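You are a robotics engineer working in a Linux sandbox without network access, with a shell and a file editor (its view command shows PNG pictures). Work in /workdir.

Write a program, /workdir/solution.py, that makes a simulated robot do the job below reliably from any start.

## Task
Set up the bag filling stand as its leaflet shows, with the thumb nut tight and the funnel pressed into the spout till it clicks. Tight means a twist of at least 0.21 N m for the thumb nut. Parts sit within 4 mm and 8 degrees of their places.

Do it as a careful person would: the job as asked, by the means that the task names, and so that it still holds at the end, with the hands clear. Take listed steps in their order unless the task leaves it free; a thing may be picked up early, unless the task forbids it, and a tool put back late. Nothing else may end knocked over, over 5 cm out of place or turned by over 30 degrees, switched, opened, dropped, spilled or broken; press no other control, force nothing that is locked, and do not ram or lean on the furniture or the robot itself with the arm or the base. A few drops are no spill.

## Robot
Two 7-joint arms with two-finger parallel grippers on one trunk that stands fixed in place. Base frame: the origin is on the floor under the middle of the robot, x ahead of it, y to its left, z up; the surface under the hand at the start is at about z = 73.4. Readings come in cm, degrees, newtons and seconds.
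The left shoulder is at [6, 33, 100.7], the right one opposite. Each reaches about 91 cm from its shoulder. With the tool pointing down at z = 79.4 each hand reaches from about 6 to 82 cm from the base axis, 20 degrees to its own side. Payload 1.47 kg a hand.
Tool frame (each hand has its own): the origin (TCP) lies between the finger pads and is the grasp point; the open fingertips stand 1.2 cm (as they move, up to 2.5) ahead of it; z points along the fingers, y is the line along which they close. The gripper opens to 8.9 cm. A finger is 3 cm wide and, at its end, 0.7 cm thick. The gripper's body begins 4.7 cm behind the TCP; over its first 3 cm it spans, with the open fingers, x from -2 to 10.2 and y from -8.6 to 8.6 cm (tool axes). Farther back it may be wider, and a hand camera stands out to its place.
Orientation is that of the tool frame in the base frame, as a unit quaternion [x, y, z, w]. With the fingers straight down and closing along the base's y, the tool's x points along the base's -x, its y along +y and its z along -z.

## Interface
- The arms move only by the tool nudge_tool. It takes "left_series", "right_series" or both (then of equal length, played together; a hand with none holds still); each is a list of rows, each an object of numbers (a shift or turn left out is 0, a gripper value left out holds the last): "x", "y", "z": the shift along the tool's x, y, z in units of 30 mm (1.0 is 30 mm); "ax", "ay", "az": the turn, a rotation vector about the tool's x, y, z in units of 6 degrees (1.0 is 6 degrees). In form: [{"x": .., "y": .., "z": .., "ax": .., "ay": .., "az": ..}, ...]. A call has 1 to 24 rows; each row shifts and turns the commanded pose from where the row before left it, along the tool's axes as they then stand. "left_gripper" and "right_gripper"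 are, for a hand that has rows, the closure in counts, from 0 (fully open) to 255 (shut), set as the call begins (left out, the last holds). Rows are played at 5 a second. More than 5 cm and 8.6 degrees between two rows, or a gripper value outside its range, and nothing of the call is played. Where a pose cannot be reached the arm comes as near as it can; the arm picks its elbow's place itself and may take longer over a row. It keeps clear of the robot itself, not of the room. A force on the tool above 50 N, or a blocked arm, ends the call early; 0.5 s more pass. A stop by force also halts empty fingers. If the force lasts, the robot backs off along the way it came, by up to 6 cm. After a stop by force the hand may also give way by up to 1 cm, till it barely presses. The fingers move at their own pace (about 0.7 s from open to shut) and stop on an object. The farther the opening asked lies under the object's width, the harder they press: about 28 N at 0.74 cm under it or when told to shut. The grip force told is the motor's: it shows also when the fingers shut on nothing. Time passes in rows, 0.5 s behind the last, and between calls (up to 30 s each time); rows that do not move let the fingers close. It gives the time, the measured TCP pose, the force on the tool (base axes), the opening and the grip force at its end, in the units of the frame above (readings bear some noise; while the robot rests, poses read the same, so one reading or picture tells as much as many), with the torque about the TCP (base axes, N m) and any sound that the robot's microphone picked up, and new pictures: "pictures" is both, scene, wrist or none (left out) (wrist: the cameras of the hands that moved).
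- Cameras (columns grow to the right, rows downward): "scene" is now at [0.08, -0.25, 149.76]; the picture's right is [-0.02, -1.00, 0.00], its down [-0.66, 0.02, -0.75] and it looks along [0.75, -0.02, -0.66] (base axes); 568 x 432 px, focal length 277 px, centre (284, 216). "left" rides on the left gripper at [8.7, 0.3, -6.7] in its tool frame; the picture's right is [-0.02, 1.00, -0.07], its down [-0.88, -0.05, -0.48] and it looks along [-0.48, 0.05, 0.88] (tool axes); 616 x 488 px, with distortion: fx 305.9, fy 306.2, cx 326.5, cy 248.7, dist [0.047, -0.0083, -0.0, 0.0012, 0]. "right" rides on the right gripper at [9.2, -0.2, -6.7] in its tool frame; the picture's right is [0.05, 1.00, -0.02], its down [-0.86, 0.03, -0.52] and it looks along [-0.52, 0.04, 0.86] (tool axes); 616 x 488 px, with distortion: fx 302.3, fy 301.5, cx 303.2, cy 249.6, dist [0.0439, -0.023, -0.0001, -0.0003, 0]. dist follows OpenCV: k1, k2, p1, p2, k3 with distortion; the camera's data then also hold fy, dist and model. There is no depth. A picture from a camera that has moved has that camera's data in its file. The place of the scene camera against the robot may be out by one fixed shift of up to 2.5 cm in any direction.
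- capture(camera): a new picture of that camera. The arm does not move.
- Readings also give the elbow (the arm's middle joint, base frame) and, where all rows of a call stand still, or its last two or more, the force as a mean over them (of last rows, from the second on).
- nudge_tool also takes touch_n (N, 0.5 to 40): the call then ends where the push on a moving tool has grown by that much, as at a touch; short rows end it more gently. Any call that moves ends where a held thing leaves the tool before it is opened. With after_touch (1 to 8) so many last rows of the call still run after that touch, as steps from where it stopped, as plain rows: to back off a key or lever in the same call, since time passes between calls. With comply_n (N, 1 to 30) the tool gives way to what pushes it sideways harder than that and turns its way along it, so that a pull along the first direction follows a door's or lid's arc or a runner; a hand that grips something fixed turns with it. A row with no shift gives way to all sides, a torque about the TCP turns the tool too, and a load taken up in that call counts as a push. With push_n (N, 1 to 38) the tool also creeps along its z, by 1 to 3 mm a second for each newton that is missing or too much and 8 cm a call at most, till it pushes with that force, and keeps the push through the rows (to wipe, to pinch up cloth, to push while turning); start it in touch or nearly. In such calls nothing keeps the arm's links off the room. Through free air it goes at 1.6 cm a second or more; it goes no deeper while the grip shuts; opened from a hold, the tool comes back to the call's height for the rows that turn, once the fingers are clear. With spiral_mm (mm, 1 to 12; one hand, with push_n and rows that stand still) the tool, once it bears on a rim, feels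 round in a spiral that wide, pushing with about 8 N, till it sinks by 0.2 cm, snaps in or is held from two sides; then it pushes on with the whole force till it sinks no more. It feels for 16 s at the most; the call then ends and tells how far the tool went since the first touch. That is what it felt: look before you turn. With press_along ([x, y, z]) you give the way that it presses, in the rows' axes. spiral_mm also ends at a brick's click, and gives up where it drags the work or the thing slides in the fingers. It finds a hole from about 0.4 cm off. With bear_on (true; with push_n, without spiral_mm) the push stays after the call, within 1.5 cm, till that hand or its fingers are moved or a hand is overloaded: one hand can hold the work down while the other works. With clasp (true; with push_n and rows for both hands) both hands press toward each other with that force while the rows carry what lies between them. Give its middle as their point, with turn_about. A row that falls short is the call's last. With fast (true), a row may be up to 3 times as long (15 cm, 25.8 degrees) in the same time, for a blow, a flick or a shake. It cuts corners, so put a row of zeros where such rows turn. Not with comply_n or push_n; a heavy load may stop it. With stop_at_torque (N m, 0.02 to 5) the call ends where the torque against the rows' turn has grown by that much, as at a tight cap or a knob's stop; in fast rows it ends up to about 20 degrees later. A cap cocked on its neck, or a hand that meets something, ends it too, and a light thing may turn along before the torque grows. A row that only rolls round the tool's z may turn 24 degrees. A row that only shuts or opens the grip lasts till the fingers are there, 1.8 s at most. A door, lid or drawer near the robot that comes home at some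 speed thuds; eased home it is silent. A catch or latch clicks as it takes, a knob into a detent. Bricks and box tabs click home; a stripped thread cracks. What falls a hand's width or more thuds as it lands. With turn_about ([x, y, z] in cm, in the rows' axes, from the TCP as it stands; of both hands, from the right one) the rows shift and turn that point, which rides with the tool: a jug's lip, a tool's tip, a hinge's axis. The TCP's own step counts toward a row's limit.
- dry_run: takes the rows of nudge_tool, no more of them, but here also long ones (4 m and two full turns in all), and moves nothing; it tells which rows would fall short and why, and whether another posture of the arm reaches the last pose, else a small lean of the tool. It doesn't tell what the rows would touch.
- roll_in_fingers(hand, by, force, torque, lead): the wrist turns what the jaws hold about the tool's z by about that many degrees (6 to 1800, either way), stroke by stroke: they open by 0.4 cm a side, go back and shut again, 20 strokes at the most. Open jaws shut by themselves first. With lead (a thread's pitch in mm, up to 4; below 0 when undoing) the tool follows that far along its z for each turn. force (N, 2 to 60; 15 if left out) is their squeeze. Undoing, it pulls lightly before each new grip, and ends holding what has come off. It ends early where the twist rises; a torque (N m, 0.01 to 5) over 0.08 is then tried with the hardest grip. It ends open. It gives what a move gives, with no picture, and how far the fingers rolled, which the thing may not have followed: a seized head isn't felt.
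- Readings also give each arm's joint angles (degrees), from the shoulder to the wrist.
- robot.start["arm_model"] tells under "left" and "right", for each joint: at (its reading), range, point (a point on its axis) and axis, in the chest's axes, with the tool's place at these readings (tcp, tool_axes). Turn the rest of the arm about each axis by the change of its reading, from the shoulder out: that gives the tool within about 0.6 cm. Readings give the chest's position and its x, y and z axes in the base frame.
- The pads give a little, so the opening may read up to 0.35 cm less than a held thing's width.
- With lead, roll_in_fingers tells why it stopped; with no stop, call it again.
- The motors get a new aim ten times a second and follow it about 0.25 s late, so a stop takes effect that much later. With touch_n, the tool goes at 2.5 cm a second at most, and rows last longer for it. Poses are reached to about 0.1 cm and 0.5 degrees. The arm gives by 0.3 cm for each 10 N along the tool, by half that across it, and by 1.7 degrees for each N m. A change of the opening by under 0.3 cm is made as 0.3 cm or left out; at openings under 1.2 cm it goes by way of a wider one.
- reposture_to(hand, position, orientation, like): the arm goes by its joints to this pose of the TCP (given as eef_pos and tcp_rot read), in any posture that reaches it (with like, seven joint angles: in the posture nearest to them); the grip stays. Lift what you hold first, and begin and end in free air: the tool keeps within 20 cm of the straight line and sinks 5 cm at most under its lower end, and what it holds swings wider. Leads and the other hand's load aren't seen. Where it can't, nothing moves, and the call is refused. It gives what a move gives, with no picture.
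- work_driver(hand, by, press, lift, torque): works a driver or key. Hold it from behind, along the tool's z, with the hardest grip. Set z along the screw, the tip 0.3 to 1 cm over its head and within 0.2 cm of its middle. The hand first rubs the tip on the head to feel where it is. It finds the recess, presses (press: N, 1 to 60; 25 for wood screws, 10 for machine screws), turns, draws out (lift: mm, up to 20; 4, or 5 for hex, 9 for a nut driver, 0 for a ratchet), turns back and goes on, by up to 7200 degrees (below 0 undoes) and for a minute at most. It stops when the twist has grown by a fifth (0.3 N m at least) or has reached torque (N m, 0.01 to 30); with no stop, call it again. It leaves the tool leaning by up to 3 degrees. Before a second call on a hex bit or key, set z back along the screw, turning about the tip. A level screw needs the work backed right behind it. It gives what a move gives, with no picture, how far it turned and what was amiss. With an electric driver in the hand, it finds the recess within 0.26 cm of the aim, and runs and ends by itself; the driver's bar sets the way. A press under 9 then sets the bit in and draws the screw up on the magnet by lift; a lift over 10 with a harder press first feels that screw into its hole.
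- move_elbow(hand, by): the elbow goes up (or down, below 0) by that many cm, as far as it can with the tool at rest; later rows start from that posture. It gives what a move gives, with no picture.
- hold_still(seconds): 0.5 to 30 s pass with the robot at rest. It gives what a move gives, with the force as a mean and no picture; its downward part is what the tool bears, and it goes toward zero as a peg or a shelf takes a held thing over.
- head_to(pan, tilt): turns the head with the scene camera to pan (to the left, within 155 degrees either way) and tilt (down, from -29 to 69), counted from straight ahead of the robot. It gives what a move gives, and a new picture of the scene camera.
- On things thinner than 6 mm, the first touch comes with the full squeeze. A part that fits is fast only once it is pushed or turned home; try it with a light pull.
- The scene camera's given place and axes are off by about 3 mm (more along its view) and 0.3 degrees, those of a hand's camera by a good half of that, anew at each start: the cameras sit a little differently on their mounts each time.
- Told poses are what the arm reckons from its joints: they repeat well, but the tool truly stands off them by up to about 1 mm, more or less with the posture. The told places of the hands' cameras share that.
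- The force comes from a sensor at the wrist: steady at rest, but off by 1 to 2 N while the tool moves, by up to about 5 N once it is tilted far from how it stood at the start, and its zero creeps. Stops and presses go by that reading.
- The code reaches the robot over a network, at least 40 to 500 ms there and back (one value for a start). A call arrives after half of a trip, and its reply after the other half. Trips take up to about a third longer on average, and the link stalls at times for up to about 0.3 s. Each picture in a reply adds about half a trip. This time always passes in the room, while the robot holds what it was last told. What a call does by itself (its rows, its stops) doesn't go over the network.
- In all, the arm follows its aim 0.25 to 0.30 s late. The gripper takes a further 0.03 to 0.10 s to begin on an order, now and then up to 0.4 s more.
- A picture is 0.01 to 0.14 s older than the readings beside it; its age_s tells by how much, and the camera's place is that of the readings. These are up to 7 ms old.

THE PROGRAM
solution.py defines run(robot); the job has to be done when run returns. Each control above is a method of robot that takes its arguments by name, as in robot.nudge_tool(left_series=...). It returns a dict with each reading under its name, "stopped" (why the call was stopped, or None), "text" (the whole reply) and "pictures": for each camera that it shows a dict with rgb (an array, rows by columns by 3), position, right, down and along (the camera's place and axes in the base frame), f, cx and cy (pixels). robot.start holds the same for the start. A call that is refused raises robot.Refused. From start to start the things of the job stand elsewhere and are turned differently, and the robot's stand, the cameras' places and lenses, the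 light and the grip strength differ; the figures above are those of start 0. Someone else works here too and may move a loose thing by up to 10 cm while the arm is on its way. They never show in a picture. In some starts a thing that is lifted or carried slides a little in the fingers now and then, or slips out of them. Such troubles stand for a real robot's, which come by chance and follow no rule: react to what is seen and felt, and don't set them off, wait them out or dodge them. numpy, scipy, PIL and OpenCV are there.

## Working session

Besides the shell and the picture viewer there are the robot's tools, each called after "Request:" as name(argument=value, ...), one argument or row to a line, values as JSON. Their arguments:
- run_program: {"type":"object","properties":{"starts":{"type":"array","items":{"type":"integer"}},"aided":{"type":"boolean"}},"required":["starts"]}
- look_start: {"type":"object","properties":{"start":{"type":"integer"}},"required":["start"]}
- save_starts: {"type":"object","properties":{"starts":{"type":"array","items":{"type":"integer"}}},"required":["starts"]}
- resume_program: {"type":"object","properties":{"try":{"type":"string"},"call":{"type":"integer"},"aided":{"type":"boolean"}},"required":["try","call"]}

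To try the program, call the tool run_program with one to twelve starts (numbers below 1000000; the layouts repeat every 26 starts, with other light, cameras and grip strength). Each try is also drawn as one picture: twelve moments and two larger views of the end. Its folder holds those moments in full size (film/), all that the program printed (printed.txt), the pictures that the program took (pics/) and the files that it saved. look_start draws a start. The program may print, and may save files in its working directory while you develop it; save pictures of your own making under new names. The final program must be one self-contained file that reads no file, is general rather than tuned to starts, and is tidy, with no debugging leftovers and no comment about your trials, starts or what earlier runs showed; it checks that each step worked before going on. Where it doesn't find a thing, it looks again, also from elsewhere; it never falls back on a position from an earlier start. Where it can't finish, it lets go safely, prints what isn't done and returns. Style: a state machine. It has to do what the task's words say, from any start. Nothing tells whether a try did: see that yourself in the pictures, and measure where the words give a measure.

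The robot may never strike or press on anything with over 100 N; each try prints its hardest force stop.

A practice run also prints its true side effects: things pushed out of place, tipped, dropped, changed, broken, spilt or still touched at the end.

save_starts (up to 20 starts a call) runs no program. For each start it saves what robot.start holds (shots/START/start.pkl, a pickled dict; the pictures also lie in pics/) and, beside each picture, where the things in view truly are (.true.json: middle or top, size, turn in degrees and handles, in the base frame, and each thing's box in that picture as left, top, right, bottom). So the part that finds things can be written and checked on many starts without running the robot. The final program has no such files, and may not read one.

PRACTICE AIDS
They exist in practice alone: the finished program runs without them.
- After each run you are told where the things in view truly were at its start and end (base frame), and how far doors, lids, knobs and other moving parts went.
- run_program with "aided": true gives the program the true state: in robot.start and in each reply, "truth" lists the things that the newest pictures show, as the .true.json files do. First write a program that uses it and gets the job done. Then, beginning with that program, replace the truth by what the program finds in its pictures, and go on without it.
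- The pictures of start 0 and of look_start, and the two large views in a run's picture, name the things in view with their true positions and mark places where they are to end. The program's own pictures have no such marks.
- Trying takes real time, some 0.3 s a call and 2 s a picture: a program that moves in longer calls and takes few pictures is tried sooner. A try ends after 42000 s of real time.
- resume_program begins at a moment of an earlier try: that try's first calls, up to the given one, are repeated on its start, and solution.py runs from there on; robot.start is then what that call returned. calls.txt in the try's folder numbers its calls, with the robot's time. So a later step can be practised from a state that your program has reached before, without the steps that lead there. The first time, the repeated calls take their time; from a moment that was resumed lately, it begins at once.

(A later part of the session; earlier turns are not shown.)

Request:
run_program(
  starts=[104,105,106,108,109,111,112,114,115,116],
  aided=true,
)

```text
start 104: the program ran to its end; ended at 546 s after 297 calls; force stops 0; side effects: none; picture: runs/029_start104/film.png
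truly, at the start (base frame, cm): spill dish middle [65.5, 15.8, 74.7], turned 63.0 degrees; spacer sleeve middle [69.5, 5.2, 79.9], turned -119.0 degrees; ring arm middle [53.0, 7.8, 74.2], turned 168.0 degrees; bag spout middle [52.0, -21.5, 76.6], turned 6.0 degrees; thumb nut middle [49.9, -12.7, 74.1], turned 109.0 degrees; filling funnel middle [70.2, -33.0, 77.2], turned -30.0 degrees; filling stand base middle [63.4, -5.7, 81.9], turned -114.0 degrees; burnt bar middle [55.8, -45.4, 75.1], turned -117.0 degrees; bar rest middle [55.8, -45.4, 74.0], turned -117.0 degrees; funnel rest middle [73.2, -27.3, 74.8], turned -81.0 degrees
truly, at the end (base frame, cm): spill dish middle [61.7, -6.0, 75.9], turned 65.0 degrees; spacer sleeve middle [69.2, -8.1, 81.1], turned -79.0 degrees; ring arm middle [64.9, -6.9, 88.3], turned -106.0 degrees; bag spout middle [61.6, -6.1, 87.4], turned 6.0 degrees; thumb nut middle [69.2, -8.2, 89.8], turned 109.0 degrees; filling funnel middle [61.6, -6.1, 93.1], turned 32.0 degrees; burnt bar middle [55.8, -45.4, 75.1], turned -117.0 degrees; bar rest middle [55.8, -45.4, 74.0], turned -117.0 degrees; scrap tray middle [59.5, -73.4, 74.5], turned -75.0 degrees; terminal nut middle [72.0, -48.2, 82.1], turned -87.0 degrees
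The stand base is found.
The spill dish is in its place.
The spacer sleeve is in its place.
The ring arm is in its place.
Setback: the fingers did not close on the thumb nut.
The thumb nut is in its place.
The thumb nut is tight at 0.33 N m.
The bag spout is in its place.
The funnel is in its place.
The funnel has clicked into the spout.
The bag filling stand is set up.

start 105: the program ran to its end; ended at 1509 s after 589 calls; force stops 0; side effects: none; picture: runs/029_start105/film.png
truly, at the start (base frame, cm): spill dish middle [73.3, 7.0, 74.6], turned -69.0 degrees; spacer sleeve middle [65.1, -2.7, 79.9], turned -89.0 degrees; ring arm middle [47.3, -10.4, 74.1], turned -76.0 degrees; bag spout middle [60.2, 8.6, 76.5], turned 0.0 degrees; thumb nut middle [50.0, 1.2, 74.1], turned -86.0 degrees; filling funnel middle [58.9, -34.1, 76.5], turned -13.0 degrees; funnel rest middle [64.6, -25.8, 74.8], turned -97.0 degrees; filling stand base middle [65.5, -12.3, 81.9], turned -93.0 degrees; burnt bar middle [45.4, -48.2, 74.9], turned -47.0 degrees; bar rest middle [45.4, -48.2, 73.9], turned -47.0 degrees
truly, at the end (base frame, cm): spill dish middle [63.2, -12.3, 75.8], turned -12.0 degrees; spacer sleeve middle [71.1, -12.6, 81.1], turned -103.0 degrees; ring arm middle [66.6, -12.4, 88.4], turned -94.0 degrees; bag spout middle [30.0, 33.5, 75.4], turned -128.0 degrees; thumb nut middle [71.1, -12.7, 89.9], turned 148.0 degrees; filling funnel middle [58.9, -34.1, 76.5], turned -13.0 degrees; burnt bar middle [45.4, -48.2, 74.9], turned -47.0 degrees; bar rest middle [45.4, -48.2, 73.9], turned -47.0 degrees; terminal nut middle [62.8, -56.4, 81.5], turned -97.0 degrees; new bar middle [61.6, -66.3, 80.2], turned -97.0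 degrees; sealer press arm middle [59.2, -86.4, 99.0], turned to 100.0 degrees (shut 0.0, open 100.0); terminal nut middle [60.5, -76.2, 81.5], turned -97.0 degrees; scrap tray middle [49.1, -79.5, 74.4], turned -93.0 degrees; bag sealer middle [60.9, -69.8, 79.1], turned -97.0 degrees
truly, parts that move: sealer press arm turns from 0 (shut) to 100 (open) degrees: 100 at the start, 100 to 100 on the way, 100 at the end
The stand base is found.
The spill dish is in its place.
The spacer sleeve is in its place.
The ring arm is in its place.
The thumb nut is in its place.
The thumb nut is tight at 0.33 N m.
Setback: the bag spout has slipped out of the fingers.
Setback: the bag spout is not in sight.
Setback: the bag spout is not in sight.
Setback: the bag spout is not in sight.
Setback: the bag spout is not where it was.
Setback: the bag spout is not where it was.
Setback: the bag spout is not where it was.
Setback: the bag spout is not where it was.
Setback: the bag spout is not where it was.
Not done: the bag spout is not in its place; the funnel is not in its place; the funnel has not clicked.

start 106: the program ran to its end; ended at 547 s after 288 calls; force stops 0; side effects: none; picture: runs/029_start106/film.png
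truly, at the start (base frame, cm): spill dish middle [66.8, 24.8, 73.5], turned 57.0 degrees; spacer sleeve middle [68.8, 9.1, 78.7], turned -110.0 degrees; ring arm middle [43.9, 24.1, 73.0], turned 81.0 degrees; bag spout middle [53.3, 8.2, 75.4], turned 65.0 degrees; thumb nut middle [42.3, -13.4, 73.0], turned -16.0 degrees; filling funnel middle [38.0, -6.0, 76.1], turned -175.0 degrees; filling stand base middle [59.5, -1.6, 80.7], turned -51.0 degrees; burnt bar middle [49.3, -36.2, 73.9], turned -81.0 degrees; bar rest middle [49.3, -36.2, 72.8], turned -81.0 degrees
truly, at the end (base frame, cm): spill dish middle [57.7, -3.0, 74.7], turned 81.0 degrees; spacer sleeve middle [63.9, 1.9, 79.9], turned -88.0 degrees; ring arm middle [60.4, -0.9, 87.1], turned -51.0 degrees; bag spout middle [57.6, -3.1, 86.2], turned -32.0 degrees; thumb nut middle [63.9, 1.9, 88.6], turned 54.0 degrees; filling funnel middle [57.6, -3.1, 91.9], turned 149.0 degrees; terminal nut middle [61.7, -61.4, 80.8], turned -88.0 degrees; scrap tray middle [45.9, -72.4, 73.3], turned -59.0 degrees; new bar middle [61.5, -50.9, 79.5], turned -89.0 degrees; terminal nut middle [61.2, -40.5, 80.8], turned -88.0 degrees; bag sealer middle [61.3, -54.7, 78.3], turned -89.0 degrees; burnt bar middle [49.3, -36.2, 73.9], turned -81.0 degrees; bar rest middle [49.3, -36.2, 72.8], turned -81.0 degrees
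truly, parts that move: sealer press arm turns from 0 (shut) to 100 (open) degrees: 100 at the start, 100 to 100 on the way, 100 at the end
The stand base is found.
The spill dish is in its place.
The spacer sleeve is in its place.
The ring arm is in its place.
The thumb nut is in its place.
The thumb nut is tight at 0.33 N m.
The bag spout is in its place.
The funnel is in its place.
The funnel has clicked into the spout.
The bag filling stand is set up.

start 108: the program ran to its end; ended at 642 s after 359 calls; force stops 0; side effects: none; picture: runs/029_start108/film.png
truly, at the start (base frame, cm): spill dish middle [52.6, 34.7, 75.2], turned -90.0 degrees; spacer sleeve middle [63.2, 28.8, 80.4], turned -99.0 degrees; ring arm middle [44.2, 20.6, 74.7], turned 80.0 degrees; bag spout middle [68.9, 32.0, 77.1], turned 85.0 degrees; thumb nut middle [54.9, -8.8, 74.7], turned -64.0 degrees; filling funnel middle [50.2, 5.8, 77.7], turned -111.0 degrees; filling stand base middle [66.2, 14.0, 82.4], turned -93.0 degrees; funnel rest middle [70.9, -8.8, 75.4], turned -121.0 degrees; burnt bar middle [55.6, -26.8, 75.6], turned -130.0 degrees; bar rest middle [55.6, -26.8, 74.5], turned -130.0 degrees
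truly, at the end (base frame, cm): spill dish middle [64.0, 14.3, 76.4], turned -93.0 degrees; spacer sleeve middle [71.8, 13.8, 81.6], turned -108.0 degrees; ring arm middle [67.3, 14.0, 88.8], turned -94.0 degrees; bag spout middle [63.9, 14.3, 87.9], turned 50.0 degrees; filling funnel middle [63.9, 14.3, 93.5], turned -98.0 degrees; sealer press arm middle [72.4, -61.3, 98.4], turned to 100.0 degrees (shut 0.0, open 100.0); scrap tray middle [62.8, -58.7, 75.0], turned -85.0 degrees
truly, parts that move: sealer press arm turns from 0 (shut) to 100 (open) degrees: 100 at the start, 100 to 100 on the way, 100 at the end
The stand base is found.
The spill dish is in its place.
The spacer sleeve is in its place.
The ring arm is in its place.
The thumb nut is in its place.
The thumb nut is tight at 0.33 N m.
The bag spout is in its place.
The funnel is in its place.
The funnel has clicked into the spout.
The bag filling stand is set up.

start 109: the program ran to its end; ended at 649 s after 381 calls; force stops 0; side effects: none; picture: runs/029_start109/film.png
truly, at the start (base frame, cm): spill dish middle [62.8, 36.5, 74.7], turned 37.0 degrees; spacer sleeve middle [54.1, 24.9, 79.8], turned -111.0 degrees; ring arm middle [50.2, 34.1, 74.2], turned -157.0 degrees; bag spout middle [53.3, 10.6, 76.5], turned 160.0 degrees; thumb nut middle [65.4, 28.8, 74.1], turned 147.0 degrees; filling funnel middle [57.7, -3.7, 77.2], turned -72.0 degrees; burnt bar middle [56.1, -20.2, 75.1], turned -127.0 degrees; bar rest middle [56.1, -20.2, 74.0], turned -127.0 degrees; terminal nut middle [67.1, -24.5, 81.8], turned -75.0 degrees; funnel rest middle [69.9, -5.3, 74.8], turned -126.0 degrees; filling stand base middle [67.9, 11.3, 81.8], turned -100.0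 degrees; new bar middle [69.9, -34.4, 80.5], turned -75.0 degrees
truly, at the end (base frame, cm): spill dish middle [65.9, 12.0, 75.9], turned 22.0 degrees; spacer sleeve middle [73.6, 10.4, 81.0], turned -107.0 degrees; ring arm middle [69.2, 11.3, 88.1], turned -102.0 degrees; bag spout middle [65.9, 12.0, 87.2], turned 166.0 degrees; thumb nut middle [73.5, 10.4, 89.5], turned -130.0 degrees; filling funnel middle [65.9, 12.0, 92.8], turned -23.0 degrees; scrap tray middle [61.5, -54.0, 74.5], turned -84.0 degrees; sealer press arm middle [75.4, -54.5, 99.8], turned to 100.0 degrees (shut 0.0, open 100.0)
truly, parts that move: sealer press arm turns from 0 (shut) to 100 (open) degrees: 100 at the start, 100 to 100 on the way, 100 at the end
The stand base is found.
The spill dish is in its place.
The spacer sleeve is in its place.
Setback: the ring arm has slipped out of the fingers.
The ring arm is in its place.
The thumb nut is in its place.
The thumb nut is tight at 0.34 N m.
The bag spout is in its place.
The funnel is in its place.
The funnel has clicked into the spout.
The bag filling stand is set up.

start 111: the program ran to its end; ended at 715 s after 335 calls; force stops 0; side effects: none; picture: runs/029_start111/film.png
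truly, at the start (base frame, cm): spill dish middle [63.9, 15.3, 73.8], turned -14.0 degrees; spacer sleeve middle [52.0, -4.9, 79.0], turned -125.0 degrees; ring arm middle [49.5, -22.5, 73.4], turned 173.0 degrees; bag spout middle [71.6, 5.0, 75.7], turned -80.0 degrees; thumb nut middle [45.5, -10.8, 73.3], turned -26.0 degrees; filling funnel middle [67.4, -28.5, 76.4], turned 11.0 degrees; terminal nut middle [66.0, -49.0, 81.4], turned -90.0 degrees; burnt bar middle [52.7, -44.1, 74.4], turned -125.0 degrees; bar rest middle [52.7, -44.1, 73.2], turned -125.0 degrees; funnel rest middle [74.5, -29.2, 74.0], turned -124.0 degrees; filling stand base middle [66.3, -9.7, 81.0], turned -51.0 degrees; new bar middle [66.0, -59.7, 80.0], turned -90.0 degrees; bag sealer middle [65.7, -63.6, 78.8], turned -90.0 degrees; terminal nut middle [66.0, -70.4, 81.4], turned -90.0 degrees
truly, at the end (base frame, cm): spill dish middle [64.6, -11.1, 75.1], turned -48.0 degrees; spacer sleeve middle [70.6, -6.2, 80.2], turned -117.0 degrees; ring arm middle [67.2, -9.0, 87.4], turned -51.0 degrees; bag spout middle [64.5, -11.1, 86.5], turned -89.0 degrees; thumb nut middle [70.6, -6.1, 88.8], turned -161.0 degrees; filling funnel middle [64.5, -11.1, 92.1], turned 47.0 degrees; burnt bar middle [52.7, -44.1, 74.4], turned -125.0 degrees; bar rest middle [52.7, -44.1, 73.2], turned -125.0 degrees; terminal nut middle [66.0, -49.0, 81.4], turned -90.0 degrees; new bar middle [66.0, -59.7, 80.0], turned -90.0 degrees; sealer press arm middle [66.0, -81.5, 100.2], turned to 100.0 degrees (shut 0.0, open 100.0); terminal nut middle [66.0, -70.4, 81.4], turned -90.0 degrees; bag sealer middle [65.7, -63.6, 78.8], turned -90.0 degrees; scrap tray middle [52.5, -80.7, 73.7],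 turned -83.0 degrees
truly, parts that move: sealer press arm turns from 0 (shut) to 100 (open) degrees: 100 at the start, 100 to 100 on the way, 100 at the end
The stand base is found.
The spill dish is in its place.
The spacer sleeve is in its place.
Setback: the fingers did not close on the ring arm.
The ring arm is in its place.
The thumb nut is in its place.
The thumb nut is tight at 0.34 N m.
The bag spout is in its place.
The funnel is in its place.
The funnel has clicked into the spout.
The bag filling stand is set up.

start 112: the program ran to its end; ended at 657 s after 328 calls; force stops 0; side effects: none; picture: runs/029_start112/film.png
truly, at the start (base frame, cm): spill dish middle [70.2, 34.3, 74.1], turned 27.0 degrees; spacer sleeve middle [64.2, 26.4, 79.5], turned -58.0 degrees; ring arm middle [57.3, 9.4, 73.6], turned 38.0 degrees; bag spout middle [59.7, 36.3, 76.1], turned -51.0 degrees; thumb nut middle [42.0, 17.5, 73.6], turned 139.0 degrees; filling funnel middle [72.4, -4.3, 76.8], turned 34.0 degrees; funnel rest middle [69.3, 1.2, 74.3], turned -116.0 degrees; burnt bar middle [58.3, -23.0, 74.5], turned -73.0 degrees; bar rest middle [58.3, -23.0, 73.4], turned -73.0 degrees; filling stand base middle [69.2, 16.9, 81.6], turned -64.0 degrees
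truly, at the end (base frame, cm): spill dish middle [67.1, 16.0, 75.4], turned 112.0 degrees; spacer sleeve middle [74.3, 19.7, 80.7], turned -30.0 degrees; ring arm middle [70.2, 17.6, 88.2], turned -65.0 degrees; bag spout middle [66.9, 16.2, 87.3], turned -28.0 degrees; thumb nut middle [74.4, 19.6, 89.7], turned -37.0 degrees; filling funnel middle [66.9, 16.2, 93.1], turned 73.0 degrees; scrap tray middle [64.8, -56.3, 73.9], turned -30.0 degrees
truly, parts that move: sealer press arm turns from 0 (shut) to 100 (open) degrees: 100 at the start, 100 to 100 on the way, 100 at the end
The stand base is found.
The spill dish is in its place.
The spacer sleeve is in its place.
The ring arm is in its place.
The thumb nut is in its place.
The thumb nut is tight at 0.34 N m.
The bag spout is in its place.
The funnel is in its place.
The funnel has clicked into the spout.
The bag filling stand is set up.

start 114: the program ran to its end; ended at 558 s after 339 calls; force stops 0; side effects: none; picture: runs/029_start114/film.png
truly, at the start (base frame, cm): spill dish middle [72.3, 17.8, 74.4], turned -62.0 degrees; spacer sleeve middle [66.9, 6.5, 79.6], turned -139.0 degrees; ring arm middle [48.7, -21.3, 73.9], turned 44.0 degrees; bag spout middle [38.6, 4.1, 76.3], turned -35.0 degrees; thumb nut middle [37.7, -2.5, 73.9], turned 133.0 degrees; filling funnel middle [40.7, -10.1, 77.0], turned 84.0 degrees; funnel rest middle [63.9, -26.8, 74.6], turned 130.0 degrees; filling stand base middle [66.1, -6.2, 81.7], turned -100.0 degrees; terminal nut middle [66.1, -50.0, 81.0], turned -93.0 degrees; burnt bar middle [49.7, -51.5, 74.8], turned -138.0 degrees; bar rest middle [49.7, -51.5, 73.8], turned -138.0 degrees; filling stand leaflet middle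 [92.2, -1.7, 85.8], turned -91.0 degrees; new bar middle [65.6, -59.7, 79.8], turned -93.0 degrees
truly, at the end (base frame, cm): spill dish middle [63.9, -6.4, 75.6], turned -39.0 degrees; spacer sleeve middle [71.8, -7.3, 80.9], turned -157.0 degrees; ring arm middle [67.4, -6.7, 88.1], turned -97.0 degrees; bag spout middle [63.9, -6.4, 87.2], turned -57.0 degrees; thumb nut middle [71.8, -7.3, 89.6], turned 132.0 degrees; filling funnel middle [63.9, -6.4, 92.9], turned 95.0 degrees; burnt bar middle [49.7, -51.5, 74.8], turned -138.0 degrees; bar rest middle [49.7, -51.5, 73.8], turned -138.0 degrees; sealer press arm middle [64.6, -79.2, 97.9], turned to 100.0 degrees (shut 0.0, open 100.0); new bar middle [65.6, -59.7, 79.8], turned -93.0 degrees; terminal nut middle [66.1, -50.0, 81.0], turned -93.0 degrees; scrap tray middle [49.2, -78.5, 74.3], turned -47.0 degrees; terminal nut middle [65.1, -69.3, 81.0], turned -93.0 degrees; bag sealer middle [65.1, -63.1, 78.8], turned -93.0 degrees
truly, parts that move: sealer press arm turns from 0 (shut) to 100 (open) degrees: 100 at the start, 100 to 100 on the way, 100 at the end
The stand base is found.
The spill dish is in its place.
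The spacer sleeve is in its place.
The ring arm is in its place.
The thumb nut is in its place.
The thumb nut is tight at 0.33 N m.
The bag spout is in its place.
The funnel is in its place.
The funnel has clicked into the spout.
The bag filling stand is set up.

start 115: the program ran to its end; ended at 574 s after 363 calls; force stops 0; side effects: none; picture: runs/029_start115/film.png
truly, at the start (base frame, cm): 
truly, at the end (base frame, cm): spill dish middle [65.8, -14.7, 76.4], turned 113.0 degrees; spacer sleeve middle [73.5, -12.5, 81.6], turned -144.0 degrees; ring arm middle [69.1, -13.7, 88.9], turned -76.0 degrees; bag spout middle [65.7, -14.5, 88.0], turned 171.0 degrees; thumb nut middle [73.5, -12.6, 90.4], turned 88.0 degrees; filling funnel middle [65.7, -14.5, 93.7], turned -57.0 degrees; burnt bar middle [47.6, -60.5, 75.7], turned -128.0 degrees; bar rest middle [47.6, -60.5, 74.5], turned -128.0 degrees; sealer press arm middle [57.7, -83.3, 99.5], turned to 100.0 degrees (shut 0.0, open 100.0); new bar middle [62.7, -63.7, 80.8], turned -104.0 degrees; terminal nut middle [60.2, -73.4, 82.0], turned -104.0 degrees; terminal nut middle [65.1, -54.1, 82.0], turned -104.0 degrees; bag sealer middle [61.5, -67.1, 79.7], turned -104.0 degrees; scrap tray middle [46.2, -82.6, 75.0], turned -98.0 degrees
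truly, parts that move: sealer press arm turns from 0 (shut) to 100 (open) degrees: 100 at the start, 100 to 100 on the way, 100 at the end
The stand base is found.
The spill dish is in its place.
The spacer sleeve is in its place.
The ring arm is in its place.
The thumb nut is in its place.
The thumb nut is tight at 0.35 N m.
The bag spout is in its place.
The funnel is in its place.
The funnel has clicked into the spout.
The bag filling stand is set up.

start 116: the program ran to its end; ended at 656 s after 349 calls; force stops 0; side effects: none; picture: runs/029_start116/film.png
truly, at the start (base frame, cm): spill dish middle [76.4, 3.4, 75.0], turned -14.0 degrees; spacer sleeve middle [64.7, -2.0, 80.1], turned -107.0 degrees; ring arm middle [52.4, 2.2, 74.6], turned -104.0 degrees; bag spout middle [58.4, 9.2, 76.9], turned 177.0 degrees; thumb nut middle [49.4, -7.0, 74.5], turned -105.0 degrees; filling funnel middle [44.5, -24.0, 77.6], turned -168.0 degrees; burnt bar middle [47.0, -47.4, 75.5], turned -102.0 degrees; bar rest middle [47.0, -47.4, 74.4], turned -102.0 degrees; funnel rest middle [62.7, -33.5, 75.2], turned -85.0 degrees; terminal nut middle [60.5, -51.1, 81.9], turned -101.0 degrees
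truly, at the end (base frame, cm): spill dish middle [67.5, -12.9, 76.3], turned -1.0 degrees; spacer sleeve middle [74.3, -9.5, 81.3], turned -111.0 degrees; ring arm middle [70.4, -11.5, 88.4], turned -63.0 degrees; bag spout middle [67.4, -13.0, 87.5], turned 127.0 degrees; filling funnel middle [67.4, -13.0, 93.0], turned 142.0 degrees; sealer press arm middle [54.8, -80.6, 99.3], turned to 100.0 degrees (shut 0.0, open 100.0); burnt bar middle [47.0, -47.4, 75.5], turned -102.0 degrees; bar rest middle [47.0, -47.4, 74.4], turned -102.0 degrees; new bar middle [58.6, -60.9, 80.7], turned -101.0 degrees; terminal nut middle [56.7, -70.6, 81.9], turned -101.0 degrees; terminal nut middle [60.5, -51.1, 81.9], turned -101.0 degrees; bag sealer middle [57.6, -64.3, 79.6], turned -101.0 degrees; scrap tray middle [45.1, -79.3, 74.9], turned -99.0 degrees
truly, parts that move: sealer press arm turns from 0 (shut) to 100 (open) degrees: 100 at the start, 100 to 100 on the way, 100 at the end
The stand base is found.
The spill dish is in its place.
The spacer sleeve is in its place.
The ring arm is in its place.
The thumb nut is in its place.
The thumb nut is tight at 0.33 N m.
The bag spout is in its place.
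The funnel is in its place.
The funnel has clicked into the spout.
The bag filling stand is set up.
```

```bash
cd /workdir && cat dev/show.sh; grep -n "slipped" runs/029_start105/dbg.txt; awk '/slipped/{f=1} f' runs/029_start105/dbg.txt | grep -v "^    #" | grep -v ^BASE | cut -c1-170 | head -120
```

```text
# usage: show.sh run from_call to_call [width]
awk -v a=$2 -v b=$3 '{ if (match($0,/^ *#[0-9]+/)) n=substr($1,2)+0; if (n>=a && n<=b) print }' /workdir/runs/$1*/dbg.txt | grep -v ' capture$\|^BASE' | sed "s/ (\(left\|right\) hand): / /; s/the force on the tool changed by as much as was asked[^']*/TOUCH/; s/'\(left\|right\)_gripper'/g/; s/; the commanded[^']*//; s/{'hand.*orientation[^}]*}/REPOSTURE/; s/^ *//; s/, / /g" | cut -c1-${4:-200}
667:>> Setback: the bag spout has slipped out of the fingers.
>> Setback: the bag spout has slipped out of the fingers.
STATE recover call 248 real 1395
STATE choose call 250 real 1398
STATE search call 250 real 1398
  locate False bag spout like 0.07 bag spout err [ 32.27 -40.09  18.2 ] tilt 1.8/83 5.2s
  locate False bag spout like 0.07 bag spout err [ 32.27 -40.09  18.2 ] tilt 1.8/83 29.4s
  locate False bag spout like 0.08 bag spout err [ 32.27 -40.09  18.2 ] tilt 1.8/83 5.5s
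  locate False bag spout like 0.08 bag spout err [ 32.27 -40.09  18.2 ] tilt 1.8/83 31.9s
  locate False bag spout like 0.00 bag spout err [ 32.27 -40.09  18.2 ] tilt 1.8/83 6.6s
  locate False bag spout like 0.00 bag spout err [ 32.27 -40.09  18.2 ] tilt 1.8/83 6.0s
  locate False bag spout like 0.00 bag spout err [ 32.27 -40.09  18.2 ] tilt 1.8/83 6.2s
  locate False bag spout like 0.00 bag spout err [ 32.27 -40.09  18.2 ] tilt 1.8/83 5.3s
>> Setback: the bag spout is not in sight.
STATE recover call 301 real 1617
STATE choose call 303 real 1621
STATE search call 303 real 1621
  locate False bag spout like 0.09 bag spout err [ 32.27 -40.09  18.2 ] tilt 1.8/83 4.8s
  locate False bag spout like 0.09 bag spout err [ 32.27 -40.09  18.2 ] tilt 1.8/83 27.1s
  locate False bag spout like 0.08 bag spout err [ 32.27 -40.09  18.2 ] tilt 1.8/83 5.3s
  locate False bag spout like 0.08 bag spout err [ 32.27 -40.09  18.2 ] tilt 1.8/83 31.8s
  locate False bag spout like 0.00 bag spout err [ 32.27 -40.09  18.2 ] tilt 1.8/83 6.8s
  locate False bag spout like 0.00 bag spout err [ 32.27 -40.09  18.2 ] tilt 1.8/83 5.8s
  locate False bag spout like 0.00 bag spout err [ 32.27 -40.09  18.2 ] tilt 1.8/83 6.3s
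  locate False bag spout like 0.00 bag spout err [ 32.27 -40.09  18.2 ] tilt 1.8/83 5.0s
>> Setback: the bag spout is not in sight.
STATE recover call 357 real 1841
STATE choose call 359 real 1846
STATE search call 359 real 1846
  locate False bag spout like 0.10 bag spout err [ 32.27 -40.09  18.2 ] tilt 1.8/83 4.9s
  locate False bag spout like 0.10 bag spout err [ 32.27 -40.09  18.2 ] tilt 1.8/83 27.5s
  locate False bag spout like 0.07 bag spout err [ 32.27 -40.09  18.2 ] tilt 1.8/83 5.1s
  locate False bag spout like 0.07 bag spout err [ 32.27 -40.09  18.2 ] tilt 1.8/83 30.4s
  locate False bag spout like 0.00 bag spout err [ 32.27 -40.09  18.2 ] tilt 1.8/83 6.5s
  locate False bag spout like 0.00 bag spout err [ 32.27 -40.09  18.2 ] tilt 1.8/83 6.2s
  locate False bag spout like 0.00 bag spout err [ 32.27 -40.09  18.2 ] tilt 1.8/83 6.3s
  locate False bag spout like 0.00 bag spout err [ 32.27 -40.09  18.2 ] tilt 1.8/83 5.2s
>> Setback: the bag spout is not in sight.
STATE recover call 412 real 2053
STATE choose call 414 real 2058
STATE search call 414 real 2058
  locate False bag spout like 0.09 bag spout err [ 32.27 -40.09  18.2 ] tilt 1.8/83 5.0s
  locate False bag spout like 0.09 bag spout err [ 32.27 -40.09  18.2 ] tilt 1.8/83 26.5s
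  locate False bag spout like 0.08 bag spout err [ 32.27 -40.09  18.2 ] tilt 1.8/83 5.0s
  locate False bag spout like 0.08 bag spout err [ 32.27 -40.09  18.2 ] tilt 1.8/83 28.4s
  locate False bag spout like 0.09 bag spout err [ 32.27 -40.09  18.2 ] tilt 1.8/83 6.8s
  locate False bag spout like 0.00 bag spout err [ 32.27 -40.09  18.2 ] tilt 1.8/83 6.5s
  locate True bag spout like 0.41 bag spout err [ -8.87 -35.33   0.15] tilt 83.0/83 6.8s
STATE choose call 456 real 2242
  plan bag spout 7.1 left pitch 50 yaw/lean -89.78526572025693 [33.    0.12 -0.  ]  0.2s
STATE approach call 456 real 2242
  locate False bag spout like 0.16 bag spout err [ -9.49 -35.41   0.15] tilt 83.0/83 1.6s
  track False bag spout like 0.16 bag spout err [ -9.49 -35.41   0.15] tilt 83.0/83 1.6s
>> Setback: the bag spout is not where it was.
STATE recover call 458 real 2252
STATE choose call 460 real 2255
STATE search call 460 real 2255
  locate True bag spout like 0.41 bag spout err [ -8.83 -35.33   0.15] tilt 83.0/83 2.6s
STATE choose call 468 real 2271
  plan bag spout 8.3 left pitch 50 yaw/lean -77.11062673248429 [ 35.13 -23.99   0.  ]  0.2s
STATE approach call 468 real 2271
  locate False bag spout like 0.07 bag spout err [ -8.72 -35.46   0.15] tilt 83.0/83 1.6s
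  track False bag spout like 0.07 bag spout err [ -8.72 -35.46   0.15] tilt 83.0/83 1.6s
>> Setback: the bag spout is not where it was.
STATE recover call 472 real 2285
STATE choose call 474 real 2287
STATE search call 474 real 2287
  locate False bag spout like 0.17 bag spout err [ -8.72 -35.46   0.15] tilt 83.0/83 3.3s
  locate False bag spout like 0.17 bag spout err [ -8.72 -35.46   0.15] tilt 83.0/83 27.0s
  locate False bag spout like 0.00 bag spout err [ -8.72 -35.46   0.15] tilt 83.0/83 5.2s
  locate False bag spout like 0.00 bag spout err [ -8.72 -35.46   0.15] tilt 83.0/83 32.1s
  locate False bag spout like 0.00 bag spout err [ -8.72 -35.46   0.15] tilt 83.0/83 7.7s
  locate False bag spout like 0.00 bag spout err [ -8.72 -35.46   0.15] tilt 83.0/83 7.0s
  locate True bag spout like 0.44 bag spout err [ -8.85 -35.41   0.15] tilt 83.0/83 7.2s
STATE choose call 520 real 2490
  plan bag spout 8.4 left pitch 50 yaw/lean -102.2978076361375 [34.88 24.36 -0.  ]  0.2s
STATE approach call 520 real 2490
  locate False bag spout like 0.12 bag spout err [ -9.16 -35.59   0.15] tilt 83.0/83 1.7s
  track False bag spout like 0.12 bag spout err [ -9.16 -35.59   0.15] tilt 83.0/83 1.8s
>> Setback: the bag spout is not where it was.
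STATE recover call 522 real 2502
STATE choose call 524 real 2506
STATE search call 524 real 2506
  locate True bag spout like 0.41 bag spout err [ -8.83 -35.44   0.15] tilt 83.0/83 3.1s
STATE choose call 532 real 2523
  plan bag spout 9.1 left pitch 50 yaw/lean -89.75396984768248 [33.    0.14 -0.  ]  0.4s
STATE approach call 532 real 2523
  locate False bag spout like 0.15 bag spout err [ -9.33 -35.45   0.15] tilt 83.0/83 1.7s
  track False bag spout like 0.15 bag spout err [ -9.33 -35.45   0.15] tilt 83.0/83 1.7s
>> Setback: the bag spout is not where it was.
STATE recover call 536 real 2536
STATE choose call 538 real 2540
STATE search call 538 real 2540
  locate False bag spout like 0.16 bag spout err [ -9.33 -35.45   0.15] tilt 83.0/83 3.5s
  locate False bag spout like 0.16 bag spout err [ -9.33 -35.45   0.15] tilt 83.0/83 27.3s
  locate False bag spout like 0.00 bag spout err [ -9.33 -35.45   0.15] tilt 83.0/83 6.1s
  locate False bag spout like 0.00 bag spout err [ -9.33 -35.45   0.15] tilt 83.0/83 33.7s
  locate False bag spout like 0.00 bag spout err [ -9.33 -35.45   0.15] tilt 83.0/83 11.7s
  locate False bag spout like 0.00 bag spout err [ -9.33 -35.45   0.15] tilt 83.0/83 8.6s
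  locate True bag spout like 0.43 bag spout err [ -8.77 -33.67   0.15] tilt 83.0/83 9.1s
STATE choose call 584 real 2768
  plan bag spout 8.7 left pitch 60 yaw/lean -86.10443623552763 [ 23.22 -13.73   0.  ]  0.3s
STATE approach call 584 real 2768
  locate False bag spout like 0.09 bag spout err [ -8.65 -33.63   0.15] tilt 83.0/83 2.2s
  track False bag spout like 0.09 bag spout err [ -8.65 -33.63   0.15] tilt 83.0/83 2.2s
>> Setback: the bag spout is not where it was.
>> Not done: the bag spout is not in its place; the funnel is not in its place; the funnel has not clicked.
```

View /workdir/runs/029_start105/film.png

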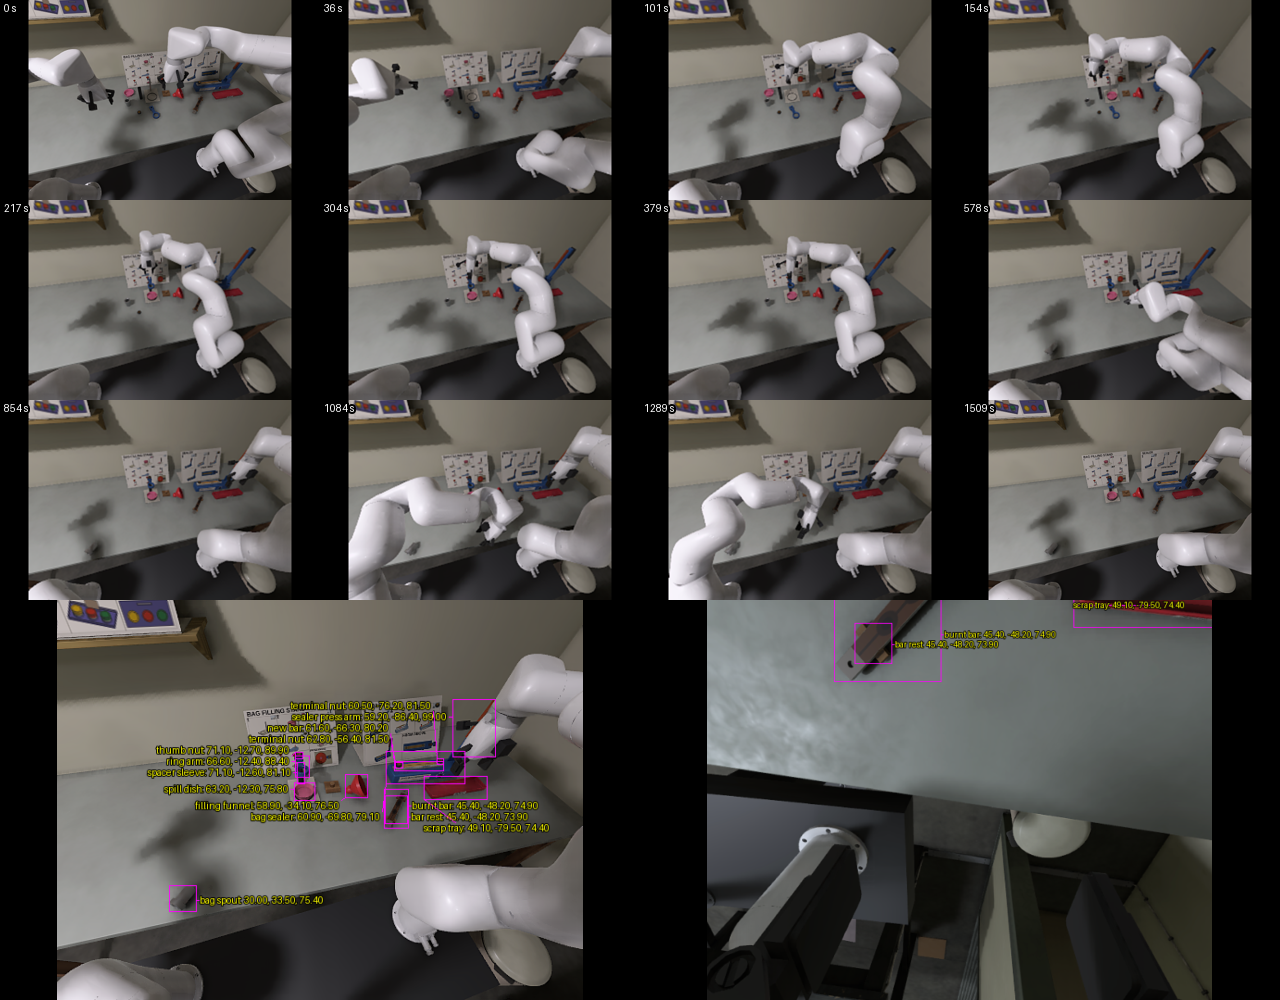

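```bash
cd /workdir && sh dev/show.sh 029_start105 232 262 230; sh dev/show.sh 029_start105 448 460 200; ls runs/029_start105/pics | sed -n '1,3p;$p'; ls runs/029_start105/pics | wc -l; cat dev/vt.py
```

```text
#232 t398 relax r rows4 {} [71.02 -12.71 92.36] F [0.08 0.73 2.65] T [0.09 -0.04 0.15] w 2.95 28.0 
#233 t400 relax r rows4 {} [71.02 -12.7 92.35] F [-0.5 -0.28 2.3] T [0.36 -0.16 0.19] w 2.95 27.5 
#234 t401 relax r rows4 {} [71.03 -12.7 92.35] F [0.48 -0.1 0.2] T [0.19 -0.12 0.08] w 2.95 27.5 
#235 t403 set_opening r rows1 {g: 127} [71.04 -12.74 92.28] F [-0.2 -0.33 -0.42] T [0.08 -0.05 0.02] w 4.49 0.0 
#236 t405 move r rows6 {} [70.18 -12.77 97.23] F [0.0 -0.3 -0.5] T [0.04 -0.01 0.0] w 4.49 0.0 
STATE check_nut call 236 real 1371
#238 t408 travel r rows10 {g: 0} [64.27 -12.66 101.61] F [-0.1 -0.2 -0.4] T [0.0 -0.04 0.01] w 8.88 0.0  q [ 12  17  10  91 -10  58 -36]
track_stand True stand base like 0.66 stand base err [0.01 0.07 0.12] tilt 0.0/0 yaw -93.7/-93.0 0.2s
seated True ring arm like 0.66 ring arm err [-0.06  0.01  0.1 ] tilt 0.5/0 yaw -94.5/-94.0 0.1s offset [ 0.   -0.06  0.03]
track_stand True stand base like 0.67 stand base err [0.01 0.07 0.12] tilt 0.0/0 yaw -93.6/-93.0 0.2s
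track_nut True thumb nut like 0.80 thumb nut err [-0.03  0.01  0.2 ] tilt 0.0/0 0.2s gap 0.22
>> The thumb nut is tight at 0.33 N m.
STATE choose call 239 real 1376
plan bag spout 2.6 right pitch 10 yaw/lean 44.421726586358716 [ 7.   -7.14  0.  ]  0.2s
STATE approach call 239 real 1376
#240 t412 travel r rows9 {g: 65} [59.57 8.09 92.89] F [-0.3 -0.4 -0.1] T [0.06 -0.05 0.0] w 6.55 0.0  q [28 35 13 77 -7 57 -3]
track True bag spout like 0.67 bag spout err [0.01 0.03 0.12] tilt 0.0/0 0.0s
#242 t413 travel r rows4 {g: 65} [59.5 7.91 86.01] F [-0.6 -0.6 -0.1] T [0.08 -0.09 0.01] w 6.55 0.0  q [27 39 12 82 -8 48 -2]
track True bag spout like 0.65 bag spout err [-0.02  0.02  0.12] tilt 0.0/0 0.0s
STATE take call 243 real 1382
#244 t416 move r rows6 {'touch_n': 4} [60.09 8.53 81.09] F [-0.4 -0.6 0.1] T [0.09 -0.07 0.01] w 6.55 0.1 
#245 t418 set_opening r rows1 {g: 255} [60.08 8.52 81.04] F [-0.33 -0.59 -0.04] T [0.1 -0.09 0.0] w 4.63 27.8 
#246 t420 move r rows4 {'touch_n': 8} [60.08 8.57 84.06] F [-0.3 -0.4 -1.1] T [0.06 -0.05 0.0] w 4.63 27.7 
STATE carry call 246 real 1389
held 0.61 d [-0.01  0.02  0.04] [-0.15  0.02 -0.05] bag spout err [-0.01 -0.09  0.02] tilt 0.5/0 0.2s
#248 t423 travel r rows13 {} [62.29 -6.5 98.04] F [-0.4 -0.4 -0.3] T [0.05 -0.06 0.01] w 0.0 22.9 {'stopped': '10 the held thing left the tool' 'heard': 'thud'} q [25 24  1 85 -5 64 31]
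>> Setback: the bag spout has slipped out of the fingers.
STATE recover call 248 real 1395
#249 t424 set_opening r rows1 {g: 212} [62.3 -6.49 98.08] F [-0.46 -0.35 0.0] T [0.09 -0.09 0.01] w 1.49 0.1 
#250 t426 move r rows6 {} [61.56 -6.35 102.97] F [-0.4 -0.4 -0.3] T [0.05 -0.06 0.01] w 1.49 0.1 
STATE choose call 250 real 1398
STATE search call 250 real 1398
#251 t429 travel r rows6 {g: 0} [59.41 -6.91 95.05] F [-0.5 0.1 -1.5] T [-0.02 -0.17 0.0] w 8.83 0.1  q [ 32   9  -4 119 -34  26  56]
#253 t430 travel r rows5 {g: 0} [53.45 -0.99 95.05] F [-0.4 0.2 -1.4] T [-0.04 -0.17 0.0] w 8.83 0.1  q [ 38   6   0 121 -40  31  68]
#255 t432 travel r rows4 {g: 0} [53.47 -6.84 95.02] F [-0.5 0.5 -1.5] T [-0.07 -0.17 -0.04] w 8.83 0.1  q [ 35   0  -3 129 -39  26  63]
locate False bag spout like 0.07 bag spout err [ 32.27 -40.09  18.2 ] tilt 1.8/83 5.2s
locate False bag spout like 0.07 bag spout err [ 32.27 -40.09  18.2 ] tilt 1.8/83 29.4s
#257 t464 travel r rows5 {g: 0} [59.29 -12.53 95.07] F [-0.5 0.3 -1.6] T [-0.05 -0.18 -0.03] w 8.83 0.0  q [ 29   4  -7 126 -32  21  49]
#259 t465 travel r rows5 {g: 0} [53.29 -6.43 95.03] F [-0.5 0.1 -1.6] T [-0.02 -0.19 0.0] w 8.83 0.0  q [ 35   0  -2 129 -40  26  65]
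#261 t467 travel r rows4 {g: 0} [53.3 -12.44 95.03] F [-0.4 0.7 -1.6] T [-0.09 -0.18 -0.06] w 8.83 0.0  q [ 31  -4  -6 136 -38  22  57]
#448 t1061 travel r rows11 {} [33.95 -57.0 104.75] F [0.1 -0.6 1.6] T [0.1 0.03 -0.01] w 8.83 0.1  q [-33 -21  -5 125  -2  76 -38]
#449 t1063 travel l rows0 REPOSTURE [33.79 56.79 104.68] F [0.3 0.0 0.2] T [0.01 0.05 0.0] w 8.88 0.0  q [-39 -22  -1 125   0  76 -40]
#450 t1067 travel l rows17 {g: 0} [44.26 4.17 104.06] F [0.3 0.0 0.2] T [0.01 0.05 0.0] w 8.88 0.0  q [-30 -43  63 131  28  44  19]
#452 t1069 travel l rows0 REPOSTURE [44.26 4.16 104.02] F [0.2 0.1 0.3] T [-0.01 0.05 -0.01] w 8.88 0.0  q [ 47 -16  -1 130 -33  46  64]
#453 t1071 travel l rows5 {g: 0} [38.01 -1.93 104.11] F [0.2 0.1 0.2] T [0.0 0.05 -0.01] w 8.88 0.0  q [ 50 -14   7 128 -33  51  74]
#455 t1072 travel l rows4 {g: 0} [38.16 4.14 104.2] F [0.2 0.0 0.0] T [0.02 0.01 0.0] w 8.88 0.0  q [ 48 -24   3 137 -32  50  69]
locate True bag spout like 0.41 bag spout err [ -8.87 -35.33   0.15] tilt 83.0/83 6.8s
STATE choose call 456 real 2242
plan bag spout 7.1 left pitch 50 yaw/lean -89.78526572025693 [33.    0.12 -0.  ]  0.2s
STATE approach call 456 real 2242
#457 t1084 travel l rows19 {g: 65} [21.08 -8.97 88.11] F [0.1 -0.1 -0.1] T [0.04 0.02 0.01] w 6.67 0.0  q [ 63  27  14  94 -13  91  -8]
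locate False bag spout like 0.16 bag spout err [ -9.49 -35.41   0.15] tilt 83.0/83 1.6s
track False bag spout like 0.16 bag spout err [ -9.49 -35.41   0.15] tilt 83.0/83 1.6s
>> Setback: the bag spout is not where it was.
STATE recover call 458 real 2252
#459 t1087 set_opening l rows1 {g: 20} [21.09 -8.96 88.13] F [0.09 -0.19 0.03] T [0.04 0.0 0.0] w 8.16 0.0 
#460 t1089 move l rows6 {} [21.1 -11.69 92.31] F [0.6 -0.2 0.0] T [0.03 0.09 0.05] w 8.16 0.1 
STATE choose call 460 real 2255
STATE search call 460 real 2255
000_left.json
000_left.png
000_right.json
641_left.png
388
import sys, time, glob; sys.path.insert(0,'/workdir/dev')
for f in sorted(glob.glob('/workdir/src/*.py')): exec(compile(open(f).read(),f,'exec'))
from data import *; from mont import mont
np.set_printoptions(precision=2,suppress=True,linewidth=170)
TN={BASE:'filling stand base',FUNNEL:'filling funnel'}
NOQ=np.zeros((0,4,3))
class FakeHand:
    def __init__(s,side,mount): s.side=side; s.mount=mount; s.correction=np.eye(4); s.opening=8.87
    def boxes(s,o=None): return gripper_boxes(s.opening,s.mount[:3,3])
def views_of(L):
    H={}; V=[]
    for e in L:
        h=H.setdefault(e['side'],FakeHand(e['side'],inv(e['tool'])@camera_pose(e['pic']))); h.opening=e['opening']; h.pose=e['tool']
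        v=View(h,e['pic']); v.tag=e['tag']; v.truth=e.get('truth'); V.append(v)
    return H,V
def truth_of(L):
    T={}
    for e in L: T.update(e['truth'])
    b=T[TN[BASE]]; s=(b['size'][2]/17+b['size'][1]/15.7+b['size'][0]/12.4)/3
    table=np.mean([T[TN.get(n,n)]['centre'][2]-T[TN.get(n,n)]['size'][2]/2 for n in PIECES if TN.get(n,n) in T and T[TN.get(n,n)]['tilt']==0])
    return T,s,table
def true_pose(T,p):
    o=T[TN.get(p.name,p.name)]; return shift(o['centre'])@turn(Z*(o['yaw']+{BASE:90,RING_ARM:90,NUT:18}.get(p.name,0)))@shift(-p.shape.middle)
def bgr(v):
    rgb=np.exp(v.tones@np.linalg.inv(LIGHT_RED_YELLOW.T))-0.2
    return (255*np.clip(rgb/2.2,0,1)**0.75).astype(np.uint8)[:,:,::-1].copy()
def overlay(v,shape,pose,size=400,screens=NOQ,pad=8,centre=None,rad=None):
    o=Outline(v,shape,inv(v.pose)@pose,screens,3); uv=o.pixels
    if not len(uv): return np.zeros((size,size,3),np.uint8)
    lo,hi=uv.min(0),uv.max(0); c=(lo+hi)/2; r=(hi-lo).max()/2+pad
    if centre is not None: c=v.pixels(apply(inv(v.pose)@pose,centre)); r=rad
    k=size/2/r; M=np.array([[k,0,size/2-k*c[0]],[0,k,size/2-k*c[1]]])
    im=cv2.warpAffine(bgr(v),M,(size,size),flags=cv2.INTER_CUBIC)
    for q,s in zip(uv@M[:,:2].T+M[:,2],o.match(0,1.0)[1]): cv2.circle(im,(int(q[0]*8),int(q[1]*8)),8,(0,int(255*s),int(255*(1-s))),-1,cv2.LINE_AA,3)
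    return im
def nudge(p): return shift(p[:3])@turn(p[3:6])
def load_job(f):
    job=Job.__new__(Job); link=Link.__new__(Link)
    class U(pickle.Unpickler):
        def persistent_load(s,i): return link if i=='link' else globals()[i[1]]
    job.__dict__.update(U(open(f,'rb')).load()); link.readings=getattr(job,'_readings',{}); return job
import re
def view_at(run,call):
    """the job as last saved before that capture, and the view"""
    d=glob.glob('/workdir/runs/%s'%run)[0]; txt=open(d+'/dbg.txt').read(); caps=[int(x) for x in re.findall(r'#(\d+) capture',txt)]
    f=[x for x in sorted(glob.glob(d+'/pics/*.png')) if '/000_' not in x][caps.index(call)]
    job=load_job([x for x in sorted(glob.glob(d+'/st_*.pkl')) if int(x.split('st_')[-1][:3])<call][-1]); side=f[:-4].split('_')[-1]; h=job.hands[side=='right']
    w=[float(m[1]) for m in re.findall(r'#(\d+) t\d+ \w+ %s .* w ([\d.]+)'%side[0],txt) if int(m[0])<call][-1]; p=load_pic(f); t=camera_pose(p)@inv(h.mount)
    h.link.readings=dict(h.link.readings,**{side+'_width':w,side+'_eef_pos':t[:3,3],side+'_tcp_rot':Rotation.from_matrix(t[:3,:3]).as_quat()})
    return job,View(h,p)
def full(job,v,names):
    im=bgr(v); w=job.world
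    for n in names:
        p=w.parts[n]; o=Outline(v,p.shape,inv(v.pose)@p.pose,w.screens(p,p.pose),3); print(n,'share %.2f len %.0f like %.2f'%(o.share,o.weights.sum(),w.scored(p,p.pose,[v])[0]))
        for q,s in zip(o.pixels,o.match(0,1.0)[1]): cv2.circle(im,(int(q[0]*8),int(q[1]*8)),6,(0,int(255*s),int(255*(1-s))),-1,cv2.LINE_AA,3)
    return im
```

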